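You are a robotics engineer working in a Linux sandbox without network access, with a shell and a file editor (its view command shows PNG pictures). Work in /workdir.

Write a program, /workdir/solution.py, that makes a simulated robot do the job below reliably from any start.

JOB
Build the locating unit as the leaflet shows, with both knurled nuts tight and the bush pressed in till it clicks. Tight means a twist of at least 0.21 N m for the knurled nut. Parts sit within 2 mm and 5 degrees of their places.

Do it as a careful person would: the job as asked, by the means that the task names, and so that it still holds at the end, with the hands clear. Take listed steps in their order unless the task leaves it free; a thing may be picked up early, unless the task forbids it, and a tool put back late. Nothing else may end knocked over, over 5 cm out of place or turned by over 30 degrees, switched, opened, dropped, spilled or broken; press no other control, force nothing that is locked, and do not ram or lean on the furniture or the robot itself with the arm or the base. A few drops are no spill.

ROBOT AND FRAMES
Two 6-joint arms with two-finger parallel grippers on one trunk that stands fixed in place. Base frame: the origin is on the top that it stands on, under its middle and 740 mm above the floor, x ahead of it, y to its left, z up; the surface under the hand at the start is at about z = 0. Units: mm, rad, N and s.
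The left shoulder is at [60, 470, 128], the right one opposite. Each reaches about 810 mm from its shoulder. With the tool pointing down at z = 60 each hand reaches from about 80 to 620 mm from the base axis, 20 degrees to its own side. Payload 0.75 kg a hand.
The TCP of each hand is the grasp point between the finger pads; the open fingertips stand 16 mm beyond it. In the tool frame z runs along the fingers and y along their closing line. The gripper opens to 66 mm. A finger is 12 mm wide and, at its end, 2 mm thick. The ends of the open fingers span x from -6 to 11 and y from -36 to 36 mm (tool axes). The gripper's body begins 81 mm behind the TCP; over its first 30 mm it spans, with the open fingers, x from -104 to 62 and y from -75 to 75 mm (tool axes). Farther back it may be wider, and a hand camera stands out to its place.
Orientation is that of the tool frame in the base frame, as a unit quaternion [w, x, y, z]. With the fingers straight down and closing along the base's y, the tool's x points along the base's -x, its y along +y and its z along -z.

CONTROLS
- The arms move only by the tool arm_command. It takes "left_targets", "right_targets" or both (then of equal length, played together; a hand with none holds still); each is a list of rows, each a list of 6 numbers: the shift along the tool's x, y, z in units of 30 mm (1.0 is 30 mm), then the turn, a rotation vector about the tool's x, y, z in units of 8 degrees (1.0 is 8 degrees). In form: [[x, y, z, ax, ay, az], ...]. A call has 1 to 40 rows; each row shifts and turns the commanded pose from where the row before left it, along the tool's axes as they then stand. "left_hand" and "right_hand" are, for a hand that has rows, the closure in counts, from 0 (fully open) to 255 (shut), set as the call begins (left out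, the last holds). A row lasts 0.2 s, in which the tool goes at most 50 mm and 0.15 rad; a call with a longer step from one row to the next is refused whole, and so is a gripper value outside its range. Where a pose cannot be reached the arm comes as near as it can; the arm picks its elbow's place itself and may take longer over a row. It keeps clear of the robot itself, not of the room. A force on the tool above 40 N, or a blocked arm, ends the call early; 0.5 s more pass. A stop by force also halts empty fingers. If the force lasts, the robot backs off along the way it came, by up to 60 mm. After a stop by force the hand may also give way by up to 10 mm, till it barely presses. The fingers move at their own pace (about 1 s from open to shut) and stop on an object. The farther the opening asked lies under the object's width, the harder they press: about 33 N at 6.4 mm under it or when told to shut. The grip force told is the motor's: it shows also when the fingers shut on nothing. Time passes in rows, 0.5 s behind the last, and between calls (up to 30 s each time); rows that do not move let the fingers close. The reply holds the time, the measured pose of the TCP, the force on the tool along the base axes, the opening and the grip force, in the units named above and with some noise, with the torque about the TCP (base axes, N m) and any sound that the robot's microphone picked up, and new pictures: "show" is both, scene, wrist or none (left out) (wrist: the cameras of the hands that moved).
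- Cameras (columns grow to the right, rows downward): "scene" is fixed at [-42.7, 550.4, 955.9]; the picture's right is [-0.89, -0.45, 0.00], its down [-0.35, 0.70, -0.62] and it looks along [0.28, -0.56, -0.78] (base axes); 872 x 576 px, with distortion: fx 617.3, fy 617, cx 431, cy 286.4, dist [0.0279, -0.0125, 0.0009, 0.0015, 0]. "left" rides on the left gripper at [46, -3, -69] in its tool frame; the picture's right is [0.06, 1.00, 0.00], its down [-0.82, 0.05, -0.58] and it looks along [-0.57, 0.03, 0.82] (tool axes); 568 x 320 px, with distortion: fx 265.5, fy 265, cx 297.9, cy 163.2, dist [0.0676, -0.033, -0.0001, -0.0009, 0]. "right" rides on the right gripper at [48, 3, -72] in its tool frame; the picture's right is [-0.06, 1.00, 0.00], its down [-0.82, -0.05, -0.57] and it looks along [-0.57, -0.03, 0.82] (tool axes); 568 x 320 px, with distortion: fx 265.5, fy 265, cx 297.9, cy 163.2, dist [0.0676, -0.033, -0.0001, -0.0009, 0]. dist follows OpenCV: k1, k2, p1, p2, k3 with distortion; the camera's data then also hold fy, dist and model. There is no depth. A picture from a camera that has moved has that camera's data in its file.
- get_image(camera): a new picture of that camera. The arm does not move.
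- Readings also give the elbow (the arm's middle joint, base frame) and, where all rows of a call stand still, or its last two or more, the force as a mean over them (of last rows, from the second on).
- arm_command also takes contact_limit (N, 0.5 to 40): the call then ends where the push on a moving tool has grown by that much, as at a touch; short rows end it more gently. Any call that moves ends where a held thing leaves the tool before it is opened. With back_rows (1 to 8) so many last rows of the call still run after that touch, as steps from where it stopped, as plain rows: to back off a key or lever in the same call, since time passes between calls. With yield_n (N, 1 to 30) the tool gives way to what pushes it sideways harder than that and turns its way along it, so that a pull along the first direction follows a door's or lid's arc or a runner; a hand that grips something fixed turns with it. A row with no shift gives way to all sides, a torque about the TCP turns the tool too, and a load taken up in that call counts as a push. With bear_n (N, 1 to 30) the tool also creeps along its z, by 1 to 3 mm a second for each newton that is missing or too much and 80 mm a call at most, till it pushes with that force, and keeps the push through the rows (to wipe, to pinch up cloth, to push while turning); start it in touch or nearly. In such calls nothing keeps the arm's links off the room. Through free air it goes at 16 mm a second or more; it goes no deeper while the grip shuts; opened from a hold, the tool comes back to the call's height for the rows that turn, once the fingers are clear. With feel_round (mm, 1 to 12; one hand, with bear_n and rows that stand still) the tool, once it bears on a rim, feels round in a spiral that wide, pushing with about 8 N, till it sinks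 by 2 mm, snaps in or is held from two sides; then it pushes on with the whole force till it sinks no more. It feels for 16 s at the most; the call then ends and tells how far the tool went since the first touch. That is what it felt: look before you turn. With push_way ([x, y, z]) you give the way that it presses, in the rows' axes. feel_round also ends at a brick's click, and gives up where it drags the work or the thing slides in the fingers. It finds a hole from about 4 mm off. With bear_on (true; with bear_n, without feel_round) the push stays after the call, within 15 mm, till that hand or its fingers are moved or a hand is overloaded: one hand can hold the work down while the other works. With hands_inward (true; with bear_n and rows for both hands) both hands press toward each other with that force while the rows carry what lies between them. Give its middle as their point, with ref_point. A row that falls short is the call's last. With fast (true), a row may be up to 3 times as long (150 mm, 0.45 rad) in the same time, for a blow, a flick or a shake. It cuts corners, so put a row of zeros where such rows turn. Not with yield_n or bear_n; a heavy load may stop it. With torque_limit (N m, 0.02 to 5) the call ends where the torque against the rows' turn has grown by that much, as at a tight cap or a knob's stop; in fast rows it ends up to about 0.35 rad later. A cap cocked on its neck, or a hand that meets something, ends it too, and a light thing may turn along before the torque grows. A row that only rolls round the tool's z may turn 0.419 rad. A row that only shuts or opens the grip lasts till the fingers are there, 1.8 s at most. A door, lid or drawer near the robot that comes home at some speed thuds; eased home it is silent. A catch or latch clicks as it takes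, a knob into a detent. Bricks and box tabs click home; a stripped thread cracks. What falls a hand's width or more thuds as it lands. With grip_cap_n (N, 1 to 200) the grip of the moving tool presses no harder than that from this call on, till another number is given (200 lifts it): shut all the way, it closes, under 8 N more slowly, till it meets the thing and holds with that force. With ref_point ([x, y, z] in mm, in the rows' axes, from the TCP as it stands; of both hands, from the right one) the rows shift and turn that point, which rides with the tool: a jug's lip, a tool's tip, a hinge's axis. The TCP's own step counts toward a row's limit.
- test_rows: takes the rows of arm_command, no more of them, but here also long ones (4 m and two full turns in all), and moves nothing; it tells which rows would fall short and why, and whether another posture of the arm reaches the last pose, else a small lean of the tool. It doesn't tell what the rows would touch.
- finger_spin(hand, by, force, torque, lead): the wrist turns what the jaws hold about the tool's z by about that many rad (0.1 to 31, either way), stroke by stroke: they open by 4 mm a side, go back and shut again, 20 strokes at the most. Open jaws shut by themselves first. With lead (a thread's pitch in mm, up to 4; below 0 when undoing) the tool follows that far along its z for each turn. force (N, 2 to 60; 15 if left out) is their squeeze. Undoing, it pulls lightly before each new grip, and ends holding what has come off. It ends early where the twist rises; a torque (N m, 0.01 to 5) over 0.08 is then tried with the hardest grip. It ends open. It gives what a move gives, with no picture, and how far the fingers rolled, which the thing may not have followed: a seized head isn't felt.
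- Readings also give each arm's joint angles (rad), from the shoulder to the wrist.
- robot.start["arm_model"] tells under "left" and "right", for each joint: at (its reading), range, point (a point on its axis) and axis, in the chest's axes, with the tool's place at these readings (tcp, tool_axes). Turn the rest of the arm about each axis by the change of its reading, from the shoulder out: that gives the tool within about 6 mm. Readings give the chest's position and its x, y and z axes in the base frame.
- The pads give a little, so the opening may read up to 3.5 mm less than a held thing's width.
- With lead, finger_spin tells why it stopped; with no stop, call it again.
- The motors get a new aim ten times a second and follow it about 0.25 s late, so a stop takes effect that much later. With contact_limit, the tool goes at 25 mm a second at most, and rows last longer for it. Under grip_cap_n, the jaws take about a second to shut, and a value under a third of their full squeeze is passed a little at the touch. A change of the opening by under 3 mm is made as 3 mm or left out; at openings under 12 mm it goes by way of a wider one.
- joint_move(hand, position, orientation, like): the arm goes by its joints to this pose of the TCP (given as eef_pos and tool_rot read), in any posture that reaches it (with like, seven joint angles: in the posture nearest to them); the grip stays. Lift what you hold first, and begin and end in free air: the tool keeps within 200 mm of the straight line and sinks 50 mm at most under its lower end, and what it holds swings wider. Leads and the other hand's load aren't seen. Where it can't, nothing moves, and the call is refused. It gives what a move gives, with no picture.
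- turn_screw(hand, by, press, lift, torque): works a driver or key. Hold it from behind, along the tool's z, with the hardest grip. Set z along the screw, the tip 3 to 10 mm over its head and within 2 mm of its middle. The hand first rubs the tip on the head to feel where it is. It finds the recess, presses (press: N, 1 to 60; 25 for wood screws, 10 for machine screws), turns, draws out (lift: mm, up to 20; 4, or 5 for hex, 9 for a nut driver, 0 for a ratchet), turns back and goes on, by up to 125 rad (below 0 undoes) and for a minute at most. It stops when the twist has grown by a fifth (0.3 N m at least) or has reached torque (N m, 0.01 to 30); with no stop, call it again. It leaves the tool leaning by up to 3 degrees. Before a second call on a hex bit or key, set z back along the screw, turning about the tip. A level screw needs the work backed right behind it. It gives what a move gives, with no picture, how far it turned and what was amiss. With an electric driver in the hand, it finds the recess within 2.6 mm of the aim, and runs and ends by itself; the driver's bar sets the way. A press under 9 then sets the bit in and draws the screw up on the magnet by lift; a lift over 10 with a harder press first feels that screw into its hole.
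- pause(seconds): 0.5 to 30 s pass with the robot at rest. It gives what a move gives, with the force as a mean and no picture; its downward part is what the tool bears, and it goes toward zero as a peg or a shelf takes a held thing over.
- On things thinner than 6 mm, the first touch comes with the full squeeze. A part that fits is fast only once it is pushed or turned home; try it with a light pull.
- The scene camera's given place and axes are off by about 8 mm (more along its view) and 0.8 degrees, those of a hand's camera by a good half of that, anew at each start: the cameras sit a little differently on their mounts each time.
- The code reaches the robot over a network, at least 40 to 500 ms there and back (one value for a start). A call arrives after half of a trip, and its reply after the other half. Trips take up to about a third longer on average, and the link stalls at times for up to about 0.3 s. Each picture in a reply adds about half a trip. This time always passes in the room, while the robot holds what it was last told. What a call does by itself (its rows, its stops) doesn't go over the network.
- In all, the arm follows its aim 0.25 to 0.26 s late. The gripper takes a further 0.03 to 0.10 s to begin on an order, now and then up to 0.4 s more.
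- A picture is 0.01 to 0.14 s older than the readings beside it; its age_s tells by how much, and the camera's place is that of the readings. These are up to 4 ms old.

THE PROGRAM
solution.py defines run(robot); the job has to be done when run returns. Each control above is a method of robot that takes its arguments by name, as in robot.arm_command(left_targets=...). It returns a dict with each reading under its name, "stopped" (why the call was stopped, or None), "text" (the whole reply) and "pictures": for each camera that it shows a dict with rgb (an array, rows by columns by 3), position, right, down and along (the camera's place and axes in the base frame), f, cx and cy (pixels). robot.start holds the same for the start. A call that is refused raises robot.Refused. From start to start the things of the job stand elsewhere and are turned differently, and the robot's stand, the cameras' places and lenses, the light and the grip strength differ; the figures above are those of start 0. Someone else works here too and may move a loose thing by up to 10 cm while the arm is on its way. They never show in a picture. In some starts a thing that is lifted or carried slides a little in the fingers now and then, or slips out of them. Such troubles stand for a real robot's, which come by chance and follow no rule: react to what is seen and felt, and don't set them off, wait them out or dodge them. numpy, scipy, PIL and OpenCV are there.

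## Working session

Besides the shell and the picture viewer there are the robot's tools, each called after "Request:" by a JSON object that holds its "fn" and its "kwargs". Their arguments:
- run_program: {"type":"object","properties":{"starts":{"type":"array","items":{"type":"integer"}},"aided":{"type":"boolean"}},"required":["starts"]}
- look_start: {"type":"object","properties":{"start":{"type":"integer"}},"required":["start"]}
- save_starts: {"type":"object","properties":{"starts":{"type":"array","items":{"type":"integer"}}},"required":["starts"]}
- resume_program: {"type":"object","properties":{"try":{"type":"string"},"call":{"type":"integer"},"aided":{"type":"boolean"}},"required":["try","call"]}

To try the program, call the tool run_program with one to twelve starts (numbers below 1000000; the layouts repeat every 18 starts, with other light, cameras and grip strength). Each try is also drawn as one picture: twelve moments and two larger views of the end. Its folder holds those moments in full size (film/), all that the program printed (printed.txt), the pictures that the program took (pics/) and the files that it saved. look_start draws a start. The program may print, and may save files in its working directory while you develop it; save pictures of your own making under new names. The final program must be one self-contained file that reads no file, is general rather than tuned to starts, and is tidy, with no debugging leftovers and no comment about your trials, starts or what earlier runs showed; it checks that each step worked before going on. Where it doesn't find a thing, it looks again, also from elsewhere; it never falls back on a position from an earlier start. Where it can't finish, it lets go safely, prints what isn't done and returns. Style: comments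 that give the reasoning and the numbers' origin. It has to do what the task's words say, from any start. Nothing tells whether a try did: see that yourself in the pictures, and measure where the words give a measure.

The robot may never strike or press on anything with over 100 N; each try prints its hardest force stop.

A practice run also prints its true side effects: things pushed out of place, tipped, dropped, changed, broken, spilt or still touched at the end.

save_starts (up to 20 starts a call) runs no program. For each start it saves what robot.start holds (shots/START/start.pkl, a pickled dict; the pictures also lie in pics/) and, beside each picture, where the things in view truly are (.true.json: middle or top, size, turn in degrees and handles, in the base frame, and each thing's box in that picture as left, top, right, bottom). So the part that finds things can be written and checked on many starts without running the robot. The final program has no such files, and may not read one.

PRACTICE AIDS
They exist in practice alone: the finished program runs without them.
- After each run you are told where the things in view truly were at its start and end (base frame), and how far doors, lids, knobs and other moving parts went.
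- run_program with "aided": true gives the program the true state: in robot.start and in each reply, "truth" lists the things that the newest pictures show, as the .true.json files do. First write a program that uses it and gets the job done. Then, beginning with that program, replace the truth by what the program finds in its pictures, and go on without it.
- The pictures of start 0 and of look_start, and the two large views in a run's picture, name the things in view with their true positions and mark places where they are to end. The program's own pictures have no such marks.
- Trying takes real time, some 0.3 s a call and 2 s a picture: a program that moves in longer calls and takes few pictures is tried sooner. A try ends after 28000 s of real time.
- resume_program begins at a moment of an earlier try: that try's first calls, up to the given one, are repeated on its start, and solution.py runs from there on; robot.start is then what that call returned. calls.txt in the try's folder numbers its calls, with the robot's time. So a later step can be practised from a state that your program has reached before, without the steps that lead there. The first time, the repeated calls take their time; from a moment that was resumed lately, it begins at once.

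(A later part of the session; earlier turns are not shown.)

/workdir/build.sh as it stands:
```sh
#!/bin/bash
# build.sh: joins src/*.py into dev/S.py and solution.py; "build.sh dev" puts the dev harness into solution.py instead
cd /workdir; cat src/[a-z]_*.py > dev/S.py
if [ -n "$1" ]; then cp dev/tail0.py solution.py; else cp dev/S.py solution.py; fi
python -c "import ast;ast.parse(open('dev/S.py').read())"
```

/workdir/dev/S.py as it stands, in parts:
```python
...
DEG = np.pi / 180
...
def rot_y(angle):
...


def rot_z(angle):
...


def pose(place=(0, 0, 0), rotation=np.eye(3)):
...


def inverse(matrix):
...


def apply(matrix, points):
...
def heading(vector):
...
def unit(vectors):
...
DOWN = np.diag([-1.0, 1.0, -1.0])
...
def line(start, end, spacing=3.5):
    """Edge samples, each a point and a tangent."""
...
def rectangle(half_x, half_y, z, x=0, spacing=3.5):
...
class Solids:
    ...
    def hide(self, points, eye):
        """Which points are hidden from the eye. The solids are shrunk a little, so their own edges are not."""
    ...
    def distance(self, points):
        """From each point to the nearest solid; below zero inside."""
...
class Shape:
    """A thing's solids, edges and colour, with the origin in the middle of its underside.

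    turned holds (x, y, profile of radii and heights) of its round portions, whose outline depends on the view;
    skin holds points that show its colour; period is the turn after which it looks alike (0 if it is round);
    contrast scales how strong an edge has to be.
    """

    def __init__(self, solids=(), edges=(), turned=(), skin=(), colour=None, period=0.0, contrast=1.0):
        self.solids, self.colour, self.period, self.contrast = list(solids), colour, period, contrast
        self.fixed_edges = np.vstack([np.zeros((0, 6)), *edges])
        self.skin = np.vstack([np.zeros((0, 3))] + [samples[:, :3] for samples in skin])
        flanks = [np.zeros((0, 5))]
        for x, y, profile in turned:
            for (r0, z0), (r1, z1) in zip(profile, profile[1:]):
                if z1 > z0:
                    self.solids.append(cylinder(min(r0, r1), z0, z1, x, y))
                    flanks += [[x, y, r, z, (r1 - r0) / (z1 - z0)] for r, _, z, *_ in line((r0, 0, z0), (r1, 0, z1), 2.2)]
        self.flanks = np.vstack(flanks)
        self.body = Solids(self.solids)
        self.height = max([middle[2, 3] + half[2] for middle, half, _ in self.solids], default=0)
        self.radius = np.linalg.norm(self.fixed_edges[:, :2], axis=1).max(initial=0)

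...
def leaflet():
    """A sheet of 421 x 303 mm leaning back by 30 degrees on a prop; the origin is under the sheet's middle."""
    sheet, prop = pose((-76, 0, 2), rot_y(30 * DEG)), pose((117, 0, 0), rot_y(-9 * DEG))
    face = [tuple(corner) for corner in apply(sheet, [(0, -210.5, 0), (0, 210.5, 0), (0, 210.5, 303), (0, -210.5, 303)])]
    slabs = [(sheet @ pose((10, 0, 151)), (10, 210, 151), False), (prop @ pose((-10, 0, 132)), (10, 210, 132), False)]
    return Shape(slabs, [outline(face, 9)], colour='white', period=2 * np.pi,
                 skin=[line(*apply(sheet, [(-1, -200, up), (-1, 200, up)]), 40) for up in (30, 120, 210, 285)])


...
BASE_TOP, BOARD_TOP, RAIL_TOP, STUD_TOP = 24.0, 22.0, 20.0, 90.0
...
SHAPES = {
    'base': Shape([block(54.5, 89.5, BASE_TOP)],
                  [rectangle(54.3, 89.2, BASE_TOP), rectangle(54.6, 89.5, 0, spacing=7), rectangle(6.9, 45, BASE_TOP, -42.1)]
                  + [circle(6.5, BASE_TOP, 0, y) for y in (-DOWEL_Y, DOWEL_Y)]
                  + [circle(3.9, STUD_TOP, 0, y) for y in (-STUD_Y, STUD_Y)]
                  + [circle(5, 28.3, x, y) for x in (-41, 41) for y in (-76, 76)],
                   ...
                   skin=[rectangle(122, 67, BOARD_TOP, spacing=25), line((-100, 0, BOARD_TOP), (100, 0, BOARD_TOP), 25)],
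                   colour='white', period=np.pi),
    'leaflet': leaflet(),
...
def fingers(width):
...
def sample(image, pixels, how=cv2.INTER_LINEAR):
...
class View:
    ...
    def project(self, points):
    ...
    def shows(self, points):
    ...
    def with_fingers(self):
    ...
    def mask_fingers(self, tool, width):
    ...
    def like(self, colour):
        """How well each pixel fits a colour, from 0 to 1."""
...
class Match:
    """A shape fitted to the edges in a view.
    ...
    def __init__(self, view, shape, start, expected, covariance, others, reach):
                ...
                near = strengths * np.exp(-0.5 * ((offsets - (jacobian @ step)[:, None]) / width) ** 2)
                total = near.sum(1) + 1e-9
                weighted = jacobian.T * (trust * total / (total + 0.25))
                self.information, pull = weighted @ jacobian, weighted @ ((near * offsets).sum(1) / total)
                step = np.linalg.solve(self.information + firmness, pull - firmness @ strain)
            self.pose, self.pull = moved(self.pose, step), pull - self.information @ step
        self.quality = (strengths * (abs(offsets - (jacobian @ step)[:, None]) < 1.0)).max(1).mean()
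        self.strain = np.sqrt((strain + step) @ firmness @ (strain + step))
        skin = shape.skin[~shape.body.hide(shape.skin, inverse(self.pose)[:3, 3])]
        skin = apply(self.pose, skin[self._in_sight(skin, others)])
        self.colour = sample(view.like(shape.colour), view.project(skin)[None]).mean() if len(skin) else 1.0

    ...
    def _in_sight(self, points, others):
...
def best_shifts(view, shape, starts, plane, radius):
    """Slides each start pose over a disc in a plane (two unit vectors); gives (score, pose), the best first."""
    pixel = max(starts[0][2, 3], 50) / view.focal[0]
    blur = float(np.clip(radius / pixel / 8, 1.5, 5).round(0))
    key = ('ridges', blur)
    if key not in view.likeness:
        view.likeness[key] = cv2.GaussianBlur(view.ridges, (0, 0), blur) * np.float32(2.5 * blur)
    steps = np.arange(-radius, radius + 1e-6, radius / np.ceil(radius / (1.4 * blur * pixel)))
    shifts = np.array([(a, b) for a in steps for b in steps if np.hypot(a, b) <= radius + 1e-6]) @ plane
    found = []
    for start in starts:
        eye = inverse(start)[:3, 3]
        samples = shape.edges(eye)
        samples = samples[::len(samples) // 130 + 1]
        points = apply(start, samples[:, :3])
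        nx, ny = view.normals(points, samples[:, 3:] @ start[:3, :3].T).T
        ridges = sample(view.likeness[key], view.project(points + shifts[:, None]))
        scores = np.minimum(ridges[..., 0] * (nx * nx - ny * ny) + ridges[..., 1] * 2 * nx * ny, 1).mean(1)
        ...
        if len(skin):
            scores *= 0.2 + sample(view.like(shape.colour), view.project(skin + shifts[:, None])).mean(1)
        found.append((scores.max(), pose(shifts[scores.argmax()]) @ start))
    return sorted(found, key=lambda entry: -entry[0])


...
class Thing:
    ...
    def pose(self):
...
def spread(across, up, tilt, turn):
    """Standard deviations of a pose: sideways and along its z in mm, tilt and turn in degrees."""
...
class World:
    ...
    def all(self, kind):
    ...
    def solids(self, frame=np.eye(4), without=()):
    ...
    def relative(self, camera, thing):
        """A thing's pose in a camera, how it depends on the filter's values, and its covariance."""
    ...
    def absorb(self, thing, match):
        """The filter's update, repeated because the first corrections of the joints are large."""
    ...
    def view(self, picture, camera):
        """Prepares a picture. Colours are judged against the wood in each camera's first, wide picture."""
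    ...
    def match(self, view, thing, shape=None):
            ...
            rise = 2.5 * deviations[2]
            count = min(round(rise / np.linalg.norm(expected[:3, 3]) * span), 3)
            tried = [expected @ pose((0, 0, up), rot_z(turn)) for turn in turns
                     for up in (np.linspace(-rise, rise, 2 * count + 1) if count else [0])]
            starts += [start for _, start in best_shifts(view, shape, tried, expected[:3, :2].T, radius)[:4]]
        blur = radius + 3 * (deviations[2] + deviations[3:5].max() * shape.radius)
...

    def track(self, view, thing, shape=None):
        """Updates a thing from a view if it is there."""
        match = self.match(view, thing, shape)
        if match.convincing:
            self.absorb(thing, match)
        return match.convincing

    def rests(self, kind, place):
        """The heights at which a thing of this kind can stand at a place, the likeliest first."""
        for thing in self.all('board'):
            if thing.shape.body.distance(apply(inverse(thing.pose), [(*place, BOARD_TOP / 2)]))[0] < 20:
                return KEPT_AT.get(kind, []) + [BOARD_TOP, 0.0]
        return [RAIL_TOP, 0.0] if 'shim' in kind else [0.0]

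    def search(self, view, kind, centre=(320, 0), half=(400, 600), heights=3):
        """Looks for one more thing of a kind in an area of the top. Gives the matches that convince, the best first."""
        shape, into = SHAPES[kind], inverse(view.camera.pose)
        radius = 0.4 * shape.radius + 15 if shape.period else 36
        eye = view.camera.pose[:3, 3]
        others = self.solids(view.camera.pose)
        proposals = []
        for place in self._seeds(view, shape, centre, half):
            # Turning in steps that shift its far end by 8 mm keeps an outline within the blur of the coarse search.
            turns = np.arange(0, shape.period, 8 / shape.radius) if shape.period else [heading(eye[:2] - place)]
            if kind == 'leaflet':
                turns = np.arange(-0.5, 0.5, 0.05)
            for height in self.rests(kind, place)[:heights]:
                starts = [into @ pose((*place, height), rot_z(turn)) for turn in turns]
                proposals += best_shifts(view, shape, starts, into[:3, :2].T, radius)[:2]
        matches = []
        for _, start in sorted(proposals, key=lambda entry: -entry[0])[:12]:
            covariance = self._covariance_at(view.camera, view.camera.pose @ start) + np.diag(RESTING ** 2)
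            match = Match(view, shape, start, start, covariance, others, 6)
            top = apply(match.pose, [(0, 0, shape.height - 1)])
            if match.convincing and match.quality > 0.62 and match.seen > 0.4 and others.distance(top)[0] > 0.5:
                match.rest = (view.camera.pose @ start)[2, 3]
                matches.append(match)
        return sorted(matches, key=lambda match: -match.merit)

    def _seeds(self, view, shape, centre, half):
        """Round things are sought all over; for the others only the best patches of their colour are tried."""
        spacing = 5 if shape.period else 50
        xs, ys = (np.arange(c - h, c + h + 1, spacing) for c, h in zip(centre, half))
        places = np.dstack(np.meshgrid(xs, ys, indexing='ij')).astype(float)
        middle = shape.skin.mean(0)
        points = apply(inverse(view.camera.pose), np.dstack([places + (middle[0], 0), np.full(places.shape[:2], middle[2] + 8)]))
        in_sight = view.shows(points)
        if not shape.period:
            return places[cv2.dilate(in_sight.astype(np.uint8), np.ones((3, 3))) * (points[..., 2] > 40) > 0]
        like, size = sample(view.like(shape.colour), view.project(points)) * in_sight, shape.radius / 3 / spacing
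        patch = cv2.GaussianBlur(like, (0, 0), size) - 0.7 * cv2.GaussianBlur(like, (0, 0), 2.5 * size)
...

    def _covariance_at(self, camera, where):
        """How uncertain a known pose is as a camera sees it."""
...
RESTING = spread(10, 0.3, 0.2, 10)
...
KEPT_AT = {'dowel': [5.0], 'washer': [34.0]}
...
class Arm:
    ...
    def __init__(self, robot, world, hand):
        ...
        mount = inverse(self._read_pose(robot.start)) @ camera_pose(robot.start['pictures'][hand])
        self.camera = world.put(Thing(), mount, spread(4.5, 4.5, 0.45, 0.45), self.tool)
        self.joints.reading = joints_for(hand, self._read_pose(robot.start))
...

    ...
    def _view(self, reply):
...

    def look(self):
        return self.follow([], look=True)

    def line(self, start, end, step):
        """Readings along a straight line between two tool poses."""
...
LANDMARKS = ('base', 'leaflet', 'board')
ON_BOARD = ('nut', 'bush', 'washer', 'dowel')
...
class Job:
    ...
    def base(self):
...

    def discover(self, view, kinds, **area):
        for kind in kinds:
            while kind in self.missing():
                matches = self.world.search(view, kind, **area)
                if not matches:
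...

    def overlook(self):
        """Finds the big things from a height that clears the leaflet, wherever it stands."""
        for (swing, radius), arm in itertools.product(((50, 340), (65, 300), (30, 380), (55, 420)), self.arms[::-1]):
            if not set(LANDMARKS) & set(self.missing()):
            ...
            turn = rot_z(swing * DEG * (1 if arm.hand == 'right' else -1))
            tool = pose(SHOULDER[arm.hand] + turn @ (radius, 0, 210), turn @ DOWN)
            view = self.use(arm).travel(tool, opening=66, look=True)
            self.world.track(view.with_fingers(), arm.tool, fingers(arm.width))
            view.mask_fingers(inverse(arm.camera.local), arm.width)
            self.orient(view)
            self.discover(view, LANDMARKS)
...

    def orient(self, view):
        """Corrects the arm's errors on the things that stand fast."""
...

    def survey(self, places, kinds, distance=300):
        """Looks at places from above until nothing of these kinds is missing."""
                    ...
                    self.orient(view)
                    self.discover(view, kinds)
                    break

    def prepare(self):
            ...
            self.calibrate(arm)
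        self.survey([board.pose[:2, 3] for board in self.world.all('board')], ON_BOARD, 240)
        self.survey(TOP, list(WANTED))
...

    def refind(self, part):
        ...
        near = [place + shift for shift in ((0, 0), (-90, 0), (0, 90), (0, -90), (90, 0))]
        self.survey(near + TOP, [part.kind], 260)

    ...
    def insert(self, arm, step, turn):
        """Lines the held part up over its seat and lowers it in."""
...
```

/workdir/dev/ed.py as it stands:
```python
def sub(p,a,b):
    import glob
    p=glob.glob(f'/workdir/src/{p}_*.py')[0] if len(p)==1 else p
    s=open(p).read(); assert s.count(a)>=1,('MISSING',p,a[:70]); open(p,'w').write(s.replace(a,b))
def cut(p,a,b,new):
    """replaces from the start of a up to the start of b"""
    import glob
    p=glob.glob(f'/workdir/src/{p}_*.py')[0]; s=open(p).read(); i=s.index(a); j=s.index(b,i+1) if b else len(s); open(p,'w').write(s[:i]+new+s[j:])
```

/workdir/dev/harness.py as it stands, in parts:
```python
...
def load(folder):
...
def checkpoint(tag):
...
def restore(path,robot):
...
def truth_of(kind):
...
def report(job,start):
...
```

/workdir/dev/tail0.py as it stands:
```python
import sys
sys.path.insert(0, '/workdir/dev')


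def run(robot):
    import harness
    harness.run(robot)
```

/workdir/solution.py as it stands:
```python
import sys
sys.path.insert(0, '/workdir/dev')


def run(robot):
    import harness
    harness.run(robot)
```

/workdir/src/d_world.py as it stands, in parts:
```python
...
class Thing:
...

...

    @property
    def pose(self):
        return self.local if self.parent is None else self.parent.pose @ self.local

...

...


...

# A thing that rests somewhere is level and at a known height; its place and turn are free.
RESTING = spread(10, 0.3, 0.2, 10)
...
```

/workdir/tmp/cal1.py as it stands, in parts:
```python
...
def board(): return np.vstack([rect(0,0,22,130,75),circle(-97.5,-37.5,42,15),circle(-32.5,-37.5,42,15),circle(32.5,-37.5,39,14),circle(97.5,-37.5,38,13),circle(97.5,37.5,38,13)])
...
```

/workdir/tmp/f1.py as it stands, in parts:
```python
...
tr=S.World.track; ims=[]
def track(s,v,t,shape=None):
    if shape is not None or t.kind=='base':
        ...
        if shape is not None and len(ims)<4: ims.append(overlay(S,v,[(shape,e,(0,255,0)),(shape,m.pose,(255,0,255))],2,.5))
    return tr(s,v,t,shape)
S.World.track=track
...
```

View /workdir/tmp/a.png

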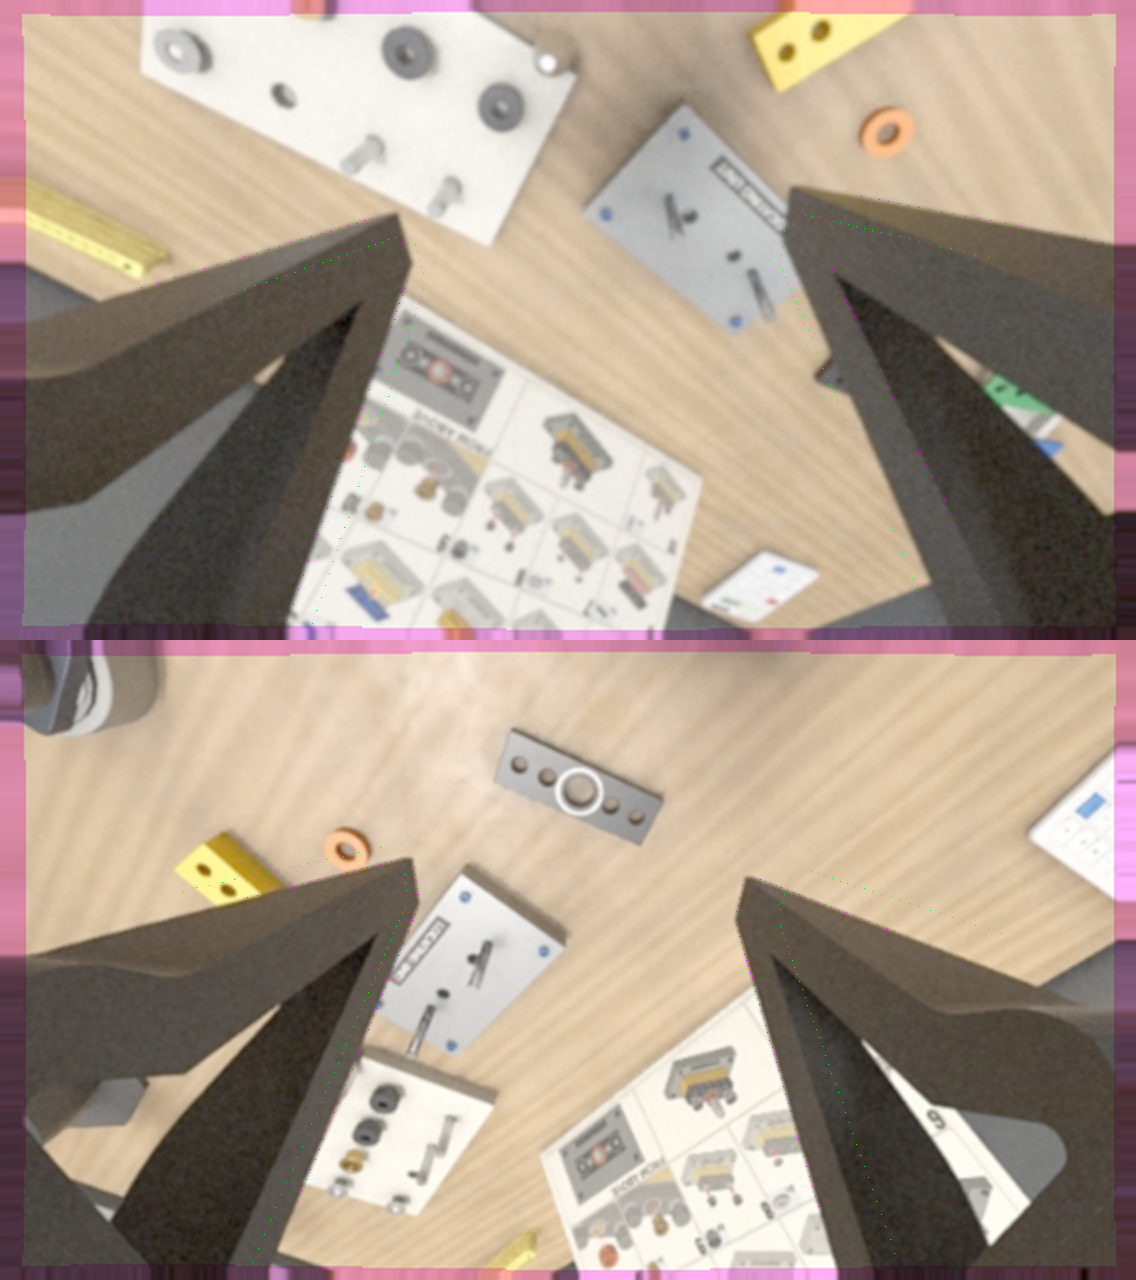

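```bash
cd /workdir && export OMP_NUM_THREADS=1 OPENBLAS_NUM_THREADS=1 && python - <<'E'
import sys; sys.path.insert(0,'dev')
from ed import *
sub('e',"spread(4.5, 4.5, 0.45, 0.45)","spread(4.5, 9, 0.45, 0.45)")
sub('d',"count = min(round(rise / np.linalg.norm(expected[:3, 3]) * span), 3)","count = min(round(rise / np.linalg.norm(expected[:3, 3]) * span), 6)")
sub('d',"expected[:3, :2].T, radius)[:4]]","expected[:3, :2].T, radius)[:6]]")
sub('d','''    def track(self, view, thing, shape=None):
        """Updates a thing from a view if it is there."""
        match = self.match(view, thing, shape)
        if match.convincing:
            self.absorb(thing, match)
        return match.convincing
''','''    def track(self, view, thing, shape=None, quality=0.5):
        """Updates a thing from a view if it is there."""
        match = self.match(view, thing, shape)
        found = match.convincing and match.quality > quality
        if found:
            self.absorb(thing, match)
        return found
''')
cut('d',"    def rests(","    def _seeds",'''    def rests(self, kind, place):
        """The heights at which a thing of this kind can stand at a place, the likeliest first."""
        for thing in self.all('board'):
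            if thing.shape.body.distance(apply(inverse(thing.pose), [(*place, BOARD_TOP / 2)]))[0] < 0:
                return KEPT_AT.get(kind, []) + [BOARD_TOP]
        return [RAIL_TOP, 0.0] if 'shim' in kind else [0.0]

    def search(self, view, kind, farthest):
        """Looks for one more thing of a kind, up to a distance. Gives the matches that convince, the best first."""
        shape, into = SHAPES[kind], inverse(view.camera.pose)
        radius = 0.4 * shape.radius + 15 if shape.period else 22
        eye = view.camera.pose[:3, 3]
        others = self.solids(view.camera.pose)
        proposals = []
        for place in self._seeds(view, shape, farthest):
            # Turning in steps that shift its far end by 8 mm keeps an outline within the blur of the coarse search.
            turns = np.arange(0, shape.period, 8 / shape.radius) if shape.period else [heading(eye[:2] - place)]
            if kind == 'leaflet':
                turns = np.arange(-0.5, 0.5, 0.05)
            for height in self.rests(kind, place):
                starts = [into @ pose((*place, height), rot_z(turn)) for turn in turns]
                proposals += best_shifts(view, shape, starts, into[:3, :2].T, radius)[:2]
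        proposals = [start for _, start in sorted(proposals, key=lambda entry: -entry[0]) if self._stands_free(shape, start, others)]
        matches = []
        for start in proposals[:12]:
            covariance = self._covariance_at(view.camera, view.camera.pose @ start) + np.diag(RESTING ** 2)
            match = Match(view, shape, start, start, covariance, others, 6)
            heights = self.rests(kind, (view.camera.pose @ match.pose)[:2, 3])
            match.rest = round((view.camera.pose @ start)[2, 3])
            if (match.convincing and match.quality > 0.65 and match.seen > 0.4 and match.rest in heights
                    and self._stands_free(shape, match.pose, others)):
                matches.append((match.merit - 0.06 * heights.index(match.rest), match))
        return [match for _, match in sorted(matches, key=lambda entry: -entry[0])]

    @staticmethod
    def _stands_free(shape, where, others):
        """Nothing known may lie on the line of sight to its top, or a stud could pass for a dowel behind it."""
        top = apply(where, (0, 0, shape.height + 1))
        return others.distance(top - unit(top) * np.arange(0, 150, 4)[:, None]).min() > 0.9

''')
cut('d',"    def _seeds","        like, size",'''    def _seeds(self, view, shape, farthest):
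        """Round things are sought all over the top; for the others only the best patches of their colour are tried."""
        spacing = 5 if shape.period else 30
        places = np.dstack(np.meshgrid(np.arange(-90, 760, spacing), np.arange(-640, 641, spacing), indexing='ij')).astype(float)
        middle = shape.skin.mean(0)
        points = apply(inverse(view.camera.pose), np.dstack([places + (middle[0], 0), np.full(places.shape[:2], middle[2] + 8)]))
        in_sight = view.shows(points) & (np.linalg.norm(points, axis=2) < farthest)
        if not shape.period:
            return places[cv2.dilate(in_sight.astype(np.uint8), np.ones((3, 3))) * (points[..., 2] > 40) > 0]
''')
sub('g',"def discover(self, view, kinds, **area):","def discover(self, view, kinds):")
sub('g',"self.world.search(view, kind, **area)","self.world.search(view, kind, 900 if kind in LANDMARKS else 450)")
sub('g',"""            self.world.track(view.with_fingers(), arm.tool, fingers(arm.width))
            view.mask_fingers(inverse(arm.camera.local), arm.width)
            self.orient(view)""","""            arm.find_fingers(view)
            self.orient(view)""")
sub('g',"""                self.world.track(view.with_fingers(), arm.tool, fingers(arm.width))
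                view.mask_fingers(inverse(arm.camera.local), arm.width)
""","""                arm.find_fingers(view)
""")
sub('e',"    def look(self):",'''    def find_fingers(self, view):
        """Corrects the camera's mount on the fingers. Only a clean fit counts, as they have inner edges too."""
        self.world.track(view.with_fingers(), self.tool, fingers(self.width), quality=0.87)
        view.mask_fingers(inverse(self.camera.local), self.width)

    def look(self):''')
sub('g',"self.survey([board.pose[:2, 3] for board in self.world.all('board')], ON_BOARD, 240)","""for board in self.world.all('board'):
            self.survey(apply(board.pose, [(-60, 0, 0), (60, 0, 0), (0, 40, 0)])[:, :2], ON_BOARD, 240)""")
E
./build.sh dev; cat > tmp/f2.py <<'E'
import sys,time; sys.path.insert(0,'/workdir/dev')
import S; from dbg import *
for i in range(18):
    class R: start=pickle.load(open(f'shots/{i}/start.pkl','rb'))
    J=S.Job(R); out=f'{i}'
    for a in J.arms:
        v=a._view(R.start).with_fingers(); t=time.time(); m=J.world.match(v,a.tool,S.fingers(a.width)); e=J.world.relative(a.camera,a.tool)[0]
        out+=f' | q {m.quality:.2f} st {m.strain:.1f} {(m.pose[:3,3]-e[:3,3]).round(0)} {time.time()-t:.1f}s'
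    print(out)
E
python tmp/f2.py; sed -i 's/def track(s,v,t,shape=None)/def track(s,v,t,shape=None,**k)/; s/return tr(s,v,t,shape)/return tr(s,v,t,shape,**k)/' tmp/f1.py; python tmp/f1.py runs/010_start0 | tail -50
```

```text
0 | q 0.92 st 2.0 [-3. -1. 17.] 0.1s | q 0.93 st 1.8 [-1. -3. -4.] 0.1s
1 | q 0.97 st 1.5 [-4.  2.  0.] 0.1s | q 0.98 st 1.1 [ 2.  0. -3.] 0.1s
2 | q 0.99 st 1.8 [ 3.  4. -9.] 0.1s | q 0.99 st 1.8 [ 6. -3. 10.] 0.1s
3 | q 0.97 st 1.9 [ 2. -6.  3.] 0.1s | q 0.98 st 1.9 [ 2. -3. 14.] 0.1s
4 | q 0.97 st 0.7 [-1.  2.  1.] 0.1s | q 0.97 st 2.0 [ 0.  0. 12.] 0.1s
5 | q 0.97 st 1.1 [5. 1. 1.] 0.1s | q 0.97 st 1.5 [-5.  4.  5.] 0.1s
6 | q 0.96 st 1.3 [ 0. -4.  1.] 0.1s | q 0.99 st 1.1 [1. 3. 1.] 0.1s
7 | q 0.94 st 1.7 [-2. -4.  7.] 0.1s | q 0.99 st 1.9 [-6.  1.  2.] 0.1s
8 | q 0.87 st 1.3 [-2. -3.  7.] 0.1s | q 0.93 st 2.3 [  4.   2. -11.] 0.1s
9 | q 0.99 st 1.2 [2. 0. 4.] 0.1s | q 0.93 st 0.6 [-1. -1. -3.] 0.1s
10 | q 0.99 st 2.6 [ -2. -10.   4.] 0.1s | q 0.89 st 1.6 [ 6.  4. -1.] 0.1s
11 | q 0.96 st 1.0 [-1.  1. -3.] 0.1s | q 0.95 st 1.6 [ 1. -1.  5.] 0.1s
12 | q 0.98 st 1.6 [ 0. -3.  3.] 0.1s | q 0.99 st 1.9 [-4. -4.  3.] 0.1s
13 | q 0.97 st 1.3 [-2.  3.  9.] 0.1s | q 0.92 st 1.4 [-4.  1. -4.] 0.1s
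14 | q 0.90 st 1.0 [3. 2. 2.] 0.1s | q 0.97 st 1.8 [ 3.  3. -2.] 0.1s
15 | q 0.95 st 1.3 [-1. -3.  6.] 0.1s | q 1.00 st 1.5 [-1. -2. -1.] 0.1s
16 | q 0.95 st 1.6 [-3.  3. -6.] 0.1s | q 0.99 st 1.5 [-3.  3.  5.] 0.1s
17 | q 0.99 st 1.6 [-4. -2. -1.] 0.1s | q 0.94 st 0.3 [ 0. -0. -1.] 0.1s
[6 10s]     found base [326. -45.   0.] q 0.85 c 0.99 seen 0.86 d 439
[6 10s]     found board [ 430. -306.    0.] q 0.97 c 1.00 seen 0.64 d 377
8 None q 0.97 seen 1.00 st 2.1 [-8.52 -2.89 14.35] [ 44.74  -2.54 -68.45]
8 base q 0.88 seen 0.83 st 1.4 [31.95 -1.79 -0.13] [ 53.46   0.04 -82.66]
10 None q 0.89 seen 0.99 st 0.5 [ 0.   -0.01  0.03] [ 42.95   3.54 -69.87]
10 base q 0.90 seen 0.94 st 0.9 [0.32 3.65 0.59] [ 43.01   3.63 -69.84]
12 None q 0.99 seen 1.00 st 0.3 [ 0.03 -0.02 -0.06] [ 53.46   0.03 -82.66]
12 base q 0.88 seen 1.00 st 0.8 [1.   1.75 1.07] [ 53.47   0.05 -82.6 ]
14 None q 0.97 seen 0.99 st 0.6 [-0.01  0.03  0.05] [ 43.02   3.63 -69.84]
14 base q 0.91 seen 0.80 st 1.2 [-0.58  0.48  2.21] [ 43.07   3.57 -69.83]
[14 61s]     found leaflet [769.   6.  -0.] q 0.76 c 0.93 seen 0.55 d 620
16 None q 1.00 seen 1.00 st 0.2 [ 0.   -0.02 -0.  ] [ 53.45   0.07 -82.62]
16 base q 0.97 seen 0.89 st 1.8 [-3.19 -0.76 -2.73] [ 53.46   0.1  -82.61]
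17 None q 0.93 seen 1.00 st 0.1 [-0.   -0.01 -0.01] [ 53.42   0.08 -82.65]
17 base q 0.90 seen 0.85 st 0.8 [ 0.47 -0.49  0.19] [ 53.43   0.09 -82.63]
18 None q 0.98 seen 1.00 st 0.1 [ 0.01 -0.01  0.  ] [ 53.49   0.14 -82.58]
18 base q 0.96 seen 0.88 st 1.9 [-1.11 -0.94 -0.16] [ 53.48   0.14 -82.58]
19 None q 0.98 seen 1.00 st 0.2 [-0.01 -0.02  0.  ] [ 53.49   0.23 -82.57]
19 base q 0.91 seen 0.81 st 0.8 [-0.32  0.23  0.28] [ 53.49   0.23 -82.57]
20 None q 1.00 seen 1.00 st 0.2 [-0.   -0.02 -0.  ] [ 53.5    0.24 -82.55]
20 base q 0.91 seen 0.91 st 1.3 [-0.42  0.05  0.62] [ 53.5    0.23 -82.56]
21 None q 1.00 seen 1.00 st 0.2 [-0.   -0.01  0.  ] [ 53.5    0.25 -82.55]
21 base q 0.99 seen 0.84 st 1.1 [-0.19 -0.04 -0.24] [ 53.5    0.24 -82.55]
22 None q 0.98 seen 1.00 st 0.2 [-0.01 -0.01 -0.01] [ 53.52   0.27 -82.54]
22 base q 0.97 seen 0.83 st 1.2 [ 0.76  0.16 -0.34] [ 53.52   0.27 -82.54]
24 None q 0.95 seen 0.99 st 0.2 [ 0.01 -0.01 -0.01] [ 43.08   3.55 -69.82]
24 base q 0.89 seen 0.91 st 1.2 [-0.18 -0.64 -1.2 ] [ 43.07   3.57 -69.82]
25 None q 0.96 seen 0.99 st 0.3 [ 0.    0.03 -0.04] [ 43.06   3.57 -69.83]
25 base q 0.90 seen 0.91 st 1.2 [-0.78 -0.11  0.03] [ 43.06   3.55 -69.81]
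26 None q 0.99 seen 0.99 st 0.3 [-0.    0.02  0.  ] [ 43.06   3.53 -69.81]
26 base q 0.94 seen 0.73 st 1.0 [0.43 0.47 0.29] [ 43.07   3.52 -69.8 ]
27 None q 0.94 seen 0.99 st 0.1 [ 0.01  0.   -0.01] [ 43.1    3.52 -69.78]
27 base q 0.92 seen 0.85 st 1.2 [ 0.53 -0.24  0.42] [ 43.1    3.53 -69.77]
28 None q 0.91 seen 0.99 st 0.2 [-0.   -0.01  0.02] [ 43.11   3.51 -69.77]
28 base q 0.90 seen 0.89 st 1.3 [0.68 0.07 0.28] [ 43.11   3.53 -69.77]
29 None q 0.96 seen 0.99 st 0.2 [ 0.   -0.01  0.04] [ 43.11   3.5  -69.76]
29 base q 0.97 seen 0.85 st 0.9 [-0.44  0.03 -0.42] [ 43.11   3.51 -69.77]
30 None q 0.95 seen 0.99 st 0.2 [-0.01 -0.01  0.01] [ 43.1    3.49 -69.78]
30 base q 0.88 seen 0.87 st 0.7 [ 0.23 -0.15 -0.22] [ 43.1    3.5  -69.78]
31 base q 0.96 seen 0.05 st 2.0 [-0.19  1.12  0.09] [ 43.1    3.5  -69.79]
[31 145s]     found nut [ 379. -297.   22.] q 0.91 c 1.00 seen 1.00 d 216
[31 145s]     found nut [ 367. -233.   22.] q 0.75 c 0.98 seen 0.64 d 223
[31 145s]     found bush [ 392. -361.   22.] q 1.00 c 1.00 seen 1.00 d 210
[31 145s]     found washer [ 404. -425.   34.] q 0.79 c 1.00 seen 1.00 d 194
[31 145s]     found washer [ 404. -425.   34.] q 0.79 c 1.00 seen 1.00 d 194
[31 145s]     found dowel [ 433. -240.   22.] q 0.70 c 1.00 seen 1.00 d 258
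32 base q 0.88 seen 0.66 st 1.3 [-0.44 -0.88 -0.48] [ 43.09   3.48 -69.79]
33 base q 0.92 seen 0.60 st 0.7 [ 0.08 -0.53  0.08] [ 43.09   3.48 -69.79]
[33 156s]     found dowel [ 443. -229.    5.] q 0.80 c 1.00 seen 0.79 d 262
replay diverges at 34
```

```bash
cd /workdir && python dev/ov.py tmp/rp/ 8 10 12 14 s=.7
```

```text
(no output)
```

View /workdir/tmp/a.png

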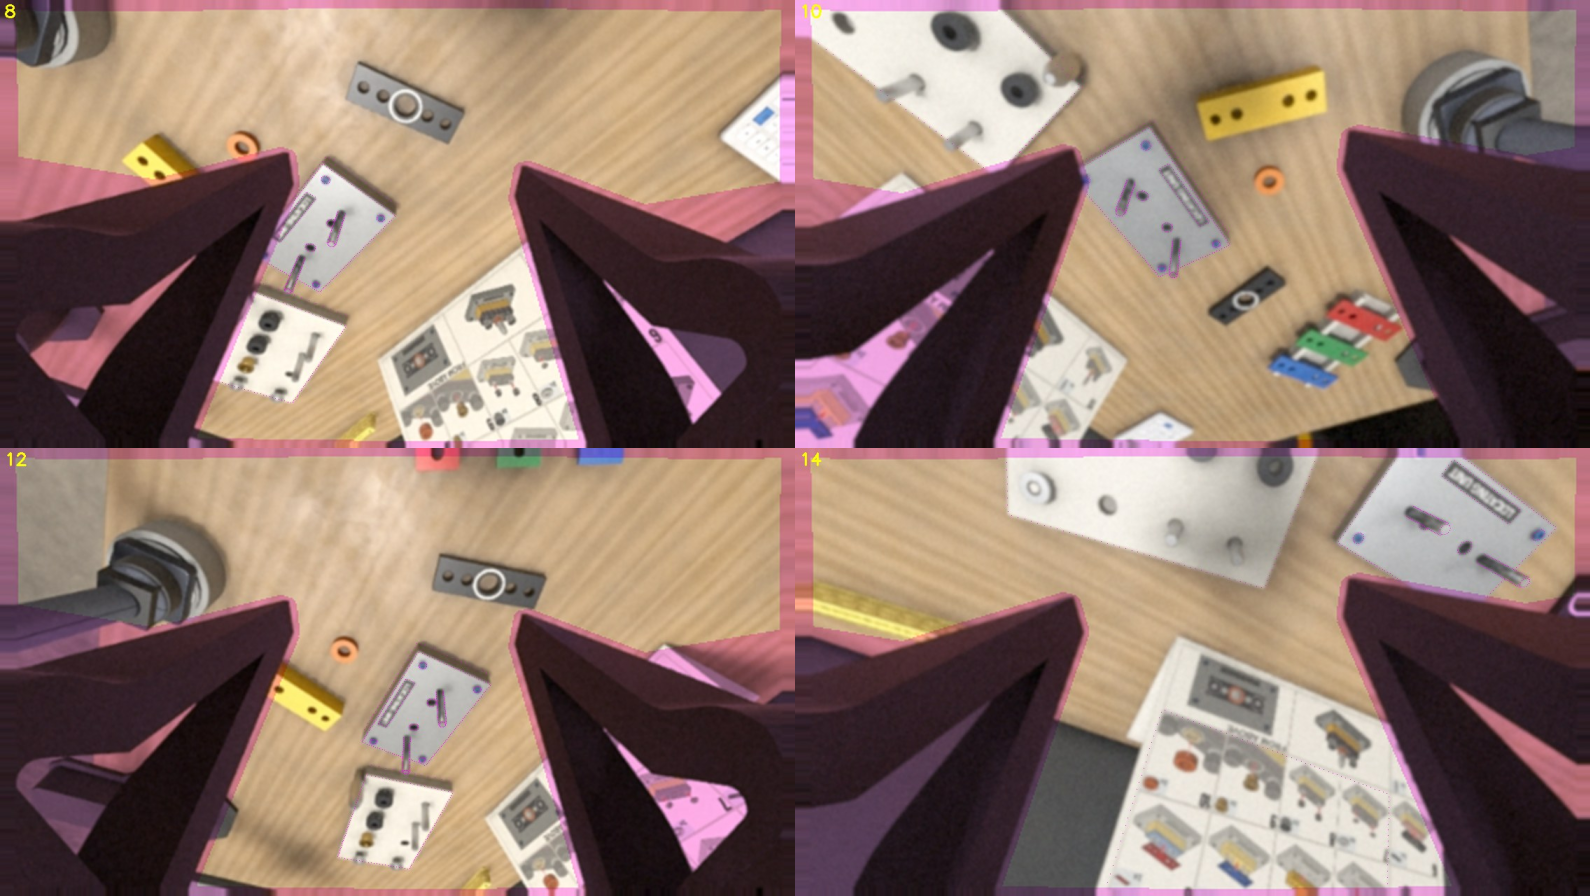

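```bash
cd /workdir && export OMP_NUM_THREADS=1 OPENBLAS_NUM_THREADS=1 && python - <<'E'
import sys; sys.path.insert(0,'dev')
from ed import *
sub('b',"""    skin holds points that show its colour; period is the turn after which it looks alike (0 if it is round);
    contrast scales how strong an edge has to be.
""","""    skin holds points that show its colour, beside points that don't; period is the turn after which it looks
    alike (0 if it is round); contrast scales how strong an edge has to be.
""")
sub('b',"skin=(), colour=None, period=0.0, contrast=1.0):","skin=(), beside=(), colour=None, period=0.0, contrast=1.0):")
sub('b',"        self.skin = np.vstack([np.zeros((0, 3))] + [samples[:, :3] for samples in skin])\n",
"        self.skin, self.beside = (np.vstack([np.zeros((0, 6)), *samples])[:, :3] for samples in (skin, beside))\n")
sub('b',"colour='white', period=2 * np.pi,\n","colour='white', period=2 * np.pi, contrast=1.5, beside=[line((-95, -200, 0), (-95, 200, 0), 20)],\n")
sub('b',"                   colour='white', period=np.pi),","                   beside=[rectangle(145, 90, 0, spacing=25)], colour='white', period=np.pi),")
cut('c',"        skin = shape.skin[~shape.body.hide(shape.skin, inverse(self.pose)","    @property\n    def merit",'''        self.colour = self._likeness(shape.skin, others, 1) * (1 - self._likeness(shape.beside, others, 0))

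    def _likeness(self, points, others, unseen):
        points = points[~self.shape.body.hide(points, inverse(self.pose)[:3, 3])]
        points = apply(self.pose, points[self._in_sight(points, others)])
        return sample(self.view.like(self.shape.colour), self.view.project(points)[None]).mean() if len(points) else unseen

''')
sub('c',"""        found.append((scores.max(),""","""        if len(shape.beside):
            scores *= 1 - sample(view.like(shape.colour), view.project(apply(start, shape.beside) + shifts[:, None])).mean(1)
        found.append((scores.max(),""")
sub('d',"""            if (match.convincing and match.quality > 0.65 and match.seen > 0.4 and match.rest in heights
                    and self._stands_free(shape, match.pose, others)):
""","""            # The leaflet is too big for one picture, but a corner with two clean edges tells enough.
            enough = match.seen > 0.18 and match.quality > 0.85 if kind == 'leaflet' else match.seen > 0.4 and match.quality > 0.65
            if match.convincing and enough and match.rest in heights and self._stands_free(shape, match.pose, others):
""")
sub('d',"""        return others.distance(top - unit(top) * np.arange(0, 150, 4)[:, None]).min() > 0.9
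""","""        sight = top - unit(top) * np.arange(0, 150, 4)[:, None]
        return others.distance(np.vstack([sight, apply(where, (0, 0, shape.height / 2))])).min() > 0.9
""")
sub('d',"def search(self, view, kind, farthest):","def search(self, view, kind, farthest, astray):")
sub('d','''"""Looks for one more thing of a kind, up to a distance. Gives the matches that convince, the best first."""''',
'''"""Looks for one more thing of a kind, up to a distance; one that is astray may rest at any of its heights.

        Gives the matches that convince, the best first.
        """''')
sub('d',"for height in self.rests(kind, place):","for height in self.rests(kind, place)[:None if astray else 1]:")
sub('d',"""        for place in self._seeds(view, shape, farthest):
""","""        for place in LEAFLET_SEEDS if kind == 'leaflet' else self._seeds(view, shape, farthest):
""")
sub('d',"# A thing that rests somewhere","LEAFLET_SEEDS = np.array([(x, y) for x in range(400, 800, 120) for y in range(-420, 421, 120)])\n# A thing that rests somewhere")
sub('g',"def discover(self, view, kinds):","def discover(self, view, kinds, astray=False):")
sub('g',"900 if kind in LANDMARKS else 450)","900 if kind in LANDMARKS else 450, astray)")
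sub('g',"def survey(self, places, kinds, distance=300):","def survey(self, places, kinds, distance=300, astray=False):")
sub('g',"""                    self.discover(view, kinds)
""","""                    self.discover(view, kinds, astray)
""")
sub('g',"[part.kind], 260)","[part.kind], 260, astray=True)")
sub('g',"turn @ (radius, 0, 210), turn @ DOWN)","turn @ (radius, 0, 210), turn @ rot_y(-12 * DEG) @ DOWN)")
sub('g',"((50, 340), (65, 300), (30, 380), (55, 420))","((50, 380), (30, 380), (65, 340), (45, 460))")
E
./build.sh dev;  python tmp/f1.py runs/010_start0 | grep -v -e None -e 'base q'
```

```text
[6 10s]     found base [326. -45.   0.] q 0.85 c 0.99 seen 0.86 d 439
[6 10s]     found leaflet [627.  21.  -0.] q 1.00 c 0.87 seen 0.39 d 595
[6 10s]     found board [ 430. -306.    0.] q 0.97 c 0.83 seen 0.64 d 377
replay diverges at 9
```

```bash
cd /workdir && cat > dev/cfg.py <<'E'
import S, numpy as np
RESUME=None   # path of a checkpoint
UPTO=99
def install(H):
    do=S.Job.do
    def _do(s,step):
        H.checkpoint(step.kind); do(s,step)
        t=min(H.truth_of(step.kind),key=lambda t:np.linalg.norm(np.array(t[0][:2])-step.part.pose[:2,3]),default=None)
        H.print('   TRUTH',step.kind,t,'seat',(s.base.pose@step.seat)[:3,3].round(1))
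    S.Job.do=_do
def main(H,robot):
    if RESUME:
        job=H.restore(RESUME,robot); H.G['n']=int(RESUME.split('/')[-1][:-4])
    else:
        job=S.Job(robot); job.prepare(); H.report(job,H.G['start'])
    for step in job.steps[:UPTO]:
        if not step.part: job.do(step)
    H.checkpoint('end')
E
```

```text
(no output)
```

Request:
{"fn": "run_program", "kwargs": {"starts": [0,2], "aided": true}}

```text
start 0: the program ran to its end; ended at 765 s after 207 calls; force stops 1, the hardest at 40 N; side effects: lu washer1 is still touched; lu nut1 is still touched; picture: runs/011_start0/film.png
truly, at the start (base frame, mm): riser block middle [175.0, -102.0, 15.0], turned 165.0 degrees; blue shim middle [307.0, 351.0, 23.0], turned -60.0 degrees; red shim middle [177.0, 276.0, 22.0], turned -60.0 degrees; pin retainer middle [317.0, 150.0, 7.0], turned -163.0 degrees; dowel middle [442.0, -228.0, 38.0], turned 101.0 degrees; thick washer middle [477.0, -410.0, 36.0], turned 101.0 degrees; dowel middle [454.0, -287.0, 38.0], turned 101.0 degrees; thick washer middle [403.0, -424.0, 36.0], turned 101.0 degrees; rest ring middle [205.0, -12.0, 6.0], turned 122.0 degrees; bullet nose pin middle [317.0, -227.0, 37.0], turned 113.0 degrees; knurled nut middle [367.0, -232.0, 32.0], turned 101.0 degrees; knurled nut middle [379.0, -296.0, 32.0], turned 101.0 degrees; pin bush middle [391.0, -360.0, 31.0], turned 101.0 degrees; parts board middle [419.0, -319.0, 19.0], turned -79.0 degrees; green shim middle [242.0, 313.0, 22.0], turned -60.0 degrees; shim rest middle [242.0, 313.0, 10.0], turned -60.0 degrees
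truly, at the end (base frame, mm): riser block middle [340.0, -50.0, 39.0], turned -90.0 degrees; blue shim middle [340.0, -50.0, 57.0], turned 90.0 degrees; red shim middle [340.0, -50.0, 61.0], turned 90.0 degrees; pin retainer middle [340.0, -50.0, 69.0], turned -90.0 degrees; dowel middle [340.0, -24.0, 37.0], turned 157.0 degrees; thick washer middle [340.0, -98.0, 78.0], turned 146.0 degrees; dowel middle [340.0, -76.0, 37.0], turned 159.0 degrees; thick washer middle [340.0, -2.0, 80.0], turned 149.0 degrees; rest ring middle [205.0, -12.0, 6.0], turned 122.0 degrees; bullet nose pin middle [317.0, -227.0, 37.0], turned 113.0 degrees; knurled nut middle [367.0, -232.0, 32.0], turned 101.0 degrees; knurled nut middle [340.0, -2.0, 98.0], turned -106.0 degrees; leaflet middle [664.0, -21.0, 133.0], turned -89.0 degrees; parts board middle [419.0, -319.0, 19.0], turned -79.0 degrees; green shim middle [242.0, 313.0, 22.0], turned -60.0 degrees; shim rest middle [242.0, 313.0, 10.0], turned -60.0 degrees
topped: the arm has no room for the strokes
[206 763s]    !! finger_spin the arm has no room for the strokes fingers rolled: 0.052 / strokes: 3 / stopped: the arm has no room for the strokes
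[206 763s] time_s: 762.9
left_eef_pos: [266.4, 579.6, 330.6]
left_tool_rot: [0.004, -0.26, 0.965, 0.006]
left_contact_force: [0.3, -0.7, -0.5]
left_wrist_torque: [0.01, -0.01, 0.03]
left_width: 51.7
left_finger_force: 0.0
left_joint angles: [-0.482, -0.363, 0.0, 1.592, -0.009, 1.904, 0.042]
left_elbow: [14.9, 446.9, 430.0]
right_eef_pos: [338.9, -4.1, 92.6]
right_tool_rot: [-0.025, 0.843, 0.538, -0.012]
right_contact_force: [2.8, 3.2, 1.1]
right_wrist_torque: [-0.09, 0.35, 0.38]
right_width: 25.8
right_finger_force: 15.7
right_joint angles: [1.011, 0.726, 0.0, 0.913, 0.056, 1.501, 3.011]
right_elbow: [190.0, -263.0, 313.1]
chest position: [0.0, -0.1, 128.0]
chest axes: [[1.0, 0.0, 0.0], [0.0, 1.0, 0.0], [0.0, 0.0, 1.0]]
fingers rolled: 0.052
strokes: 3
stopped: the arm has no room for the strokes
[207 765s]    !! arm_command stopped in row 6 (right hand): the force on the tool passed its limit at 40 N (the readings are from after the stop); the commanded pose is now the measured one stops so far: 1, the hardest at 40 N / stopped in row 6 (right hand): the force on the tool passed its limit at 40 N (the readings are from after the stop); the commanded pose is now the measured one
[207 765s] Traceback (most recent call last):
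  File "/workdir/dev/harness.py", line 102, in run
    try: cfg.main(sys.modules[__name__],Proxy(robot))
         ~~~~~~~~^^^^^^^^^^^^^^^^^^^^^^^^^^^^^^^^^^^^
  File "/workdir/dev/cfg.py", line 17, in main
    if not step.part: job.do(step)
                      ~~~~~~^^^^^^
  File "/workdir/dev/cfg.py", line 7, in _do
    H.checkpoint(step.kind); do(s,step)
                             ~~^^^^^^^^
  File "/workdir/dev/S.py", line 1345, in do
    view = arm.glide(arm.within_reach(raised(arm.aim, 35)), 5, look=True)
  File "/workdir/dev/S.py", line 881, in glide
    return self.follow(self.line(self.aim, target, step), **options)
           ~~~~~~~~~~~^^^^^^^^^^^^^^^^^^^^^^^^^^^^^^^^^^^^^^^^^^^^^^
  File "/workdir/dev/S.py", line 858, in follow
    raise Trouble(f"the {self.hand} arm was stopped: {reply['stopped'] or 'out of reach'}")
S.Trouble: the right arm was stopped: stopped in row 6 (right hand): the force on the tool passed its limit at 40 N (the readings are from after the stop); the commanded pose is now the measured one

[207 765s] cpu 24 s

start 2: the program ran to its end; ended at 784 s after 240 calls; force stops 0; side effects: none; picture: runs/011_start2/film.png
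truly, at the start (base frame, mm): riser block middle [413.0, 294.0, 15.0], turned -118.0 degrees; blue shim middle [403.0, 509.0, 23.0], turned -65.0 degrees; red shim middle [267.0, 446.0, 22.0], turned -65.0 degrees; pin retainer middle [146.0, 116.0, 7.0], turned 77.0 degrees; dowel middle [204.0, -102.0, 38.0], turned 121.0 degrees; thick washer middle [299.0, -261.0, 36.0], turned 121.0 degrees; dowel middle [235.0, -154.0, 38.0], turned 121.0 degrees; thick washer middle [235.0, -299.0, 36.0], turned 121.0 degrees; rest ring middle [409.0, -359.0, 6.0], turned 103.0 degrees; bullet nose pin middle [456.0, 108.0, 37.0], turned -69.0 degrees; knurled nut middle [134.0, -133.0, 32.0], turned 121.0 degrees; knurled nut middle [168.0, -188.0, 32.0], turned 121.0 degrees; pin bush middle [201.0, -244.0, 31.0], turned 121.0 degrees; parts board middle [213.0, -196.0, 19.0], turned -59.0 degrees; leaflet middle [599.0, 164.0, 133.0], turned -95.0 degrees; green shim middle [335.0, 477.0, 22.0], turned -65.0 degrees
truly, at the end (base frame, mm): riser block middle [290.0, 100.0, 39.0], turned -90.0 degrees; blue shim middle [290.0, 100.0, 57.0], turned -90.0 degrees; red shim middle [290.0, 100.0, 61.0], turned -90.0 degrees; pin retainer middle [290.0, 100.0, 69.0], turned -90.0 degrees; thick washer middle [290.0, 148.0, 78.0], turned -6.0 degrees; rest ring middle [409.0, -359.0, 6.0], turned 103.0 degrees; bullet nose pin middle [456.0, 108.0, 37.0], turned -69.0 degrees; knurled nut middle [290.0, 148.0, 98.0], turned -163.0 degrees; knurled nut middle [168.0, -188.0, 32.0], turned 121.0 degrees; pin bush middle [201.0, -244.0, 31.0], turned 121.0 degrees; leaflet middle [599.0, 164.0, 133.0], turned -95.0 degrees; green shim middle [335.0, 477.0, 22.0], turned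 -65.0 degrees; shim rest middle [335.0, 477.0, 10.0], turned -65.0 degrees; parts board middle [213.0, -196.0, 19.0], turned -59.0 degrees
23.1, 6.0]
[199 600s]     end: part at [ 0.03  0.84 11.58  0.01  0.01 -0.01]
[201 606s]     over the seat, off by [-0.26  0.84 -0.97] mm [-0.    0.02 -0.24] deg
[202 609s]     lowered to 85.0, lag 2.43, off [-0.12 -0.03] [13.5, 25.5, 4.9]
[203 610s]     lowered to 80.5, lag 6.74, off [-0.04 -0.05] [13.8, 25.2, 6.1]
[204 611s]     end: part at [ 0.07  0.09 11.33  0.01  0.01 -0.  ]
[206 616s]     over the seat, off by [0.73 0.73 1.73] mm [-0.26 -0.05 -0.29] deg
[207 620s]     lowered to 85.0, lag 3.14, off [-1.23 -0.93] [12.6, 25.9, 5.1]
[208 624s]     wiggled, lag -1.14
[209 625s]     lowered to 80.5, lag -1.44, off [1.02 0.62] [7.3, 13.1, 12.0]
[210 626s]     end: part at [ 0.94  0.42  3.12 -0.   -0.01  0.  ]
[212 630s]     seated True [ 0.23  0.25  2.24 -0.01  0.01 -0.  ]
[212 630s]    TRUTH washer ([290.0, 52.0, 78.0], 14.0, 0, [76.0, 80.0]) seat [289.3  50.2  76. ]
[212 630s] == checkpoint nut
[212 630s] nut: left arm, lean -30, cost 6.9 by way of the top
[226 675s] nut: left arm, lean 0, cost 0.0 
[236 697s]     over the seat, off by [ 1.14 -0.74  1.44] mm [ 0.46 -0.6  -0.06] deg
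[237 700s]     over the seat, off by [ 0.81  0.37 -0.57] mm [ 0.5  -0.78 -0.1 ] deg
[238 703s]     lowered to 87.0, lag 1.25, off [0.22 0.35] [2.4, -4.1, 10.9]
[239 705s]     end: part at [ 0.24  0.13  8.66 -0.01  0.01  0.  ]
[240 705s] REFUSED finger_spin the controller broke the call off; the robot may have moved
[240 705s] Traceback (most recent call last):
  File "/workdir/dev/harness.py", line 102, in run
    try: cfg.main(sys.modules[__name__],Proxy(robot))
         ~~~~~~~~^^^^^^^^^^^^^^^^^^^^^^^^^^^^^^^^^^^^
  File "/workdir/dev/cfg.py", line 17, in main
    if not step.part: job.do(step)
                      ~~~~~~^^^^^^
  File "/workdir/dev/cfg.py", line 7, in _do
    H.checkpoint(step.kind); do(s,step)
                             ~~^^^^^^^^
  File "/workdir/dev/S.py", line 1340, in do
    self.tighten(arm)
    ~~~~~~~~~~~~^^^^^
  File "/workdir/dev/S.py", line 1302, in tighten
    reply = self.robot.finger_spin(hand=arm.hand, by=25, force=15, torque=0.35, lead=1.5)
  File "/workdir/dev/harness.py", line 43, in call
    try: r=getattr(s._r,name)(**kw)
           ~~~~~~~~~~~~~~~~~~^^^^^^
           ~~~~~~~~~~~~^^
Refused: the controller broke the call off; the robot may have moved

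[240 705s] cpu 67 s
```

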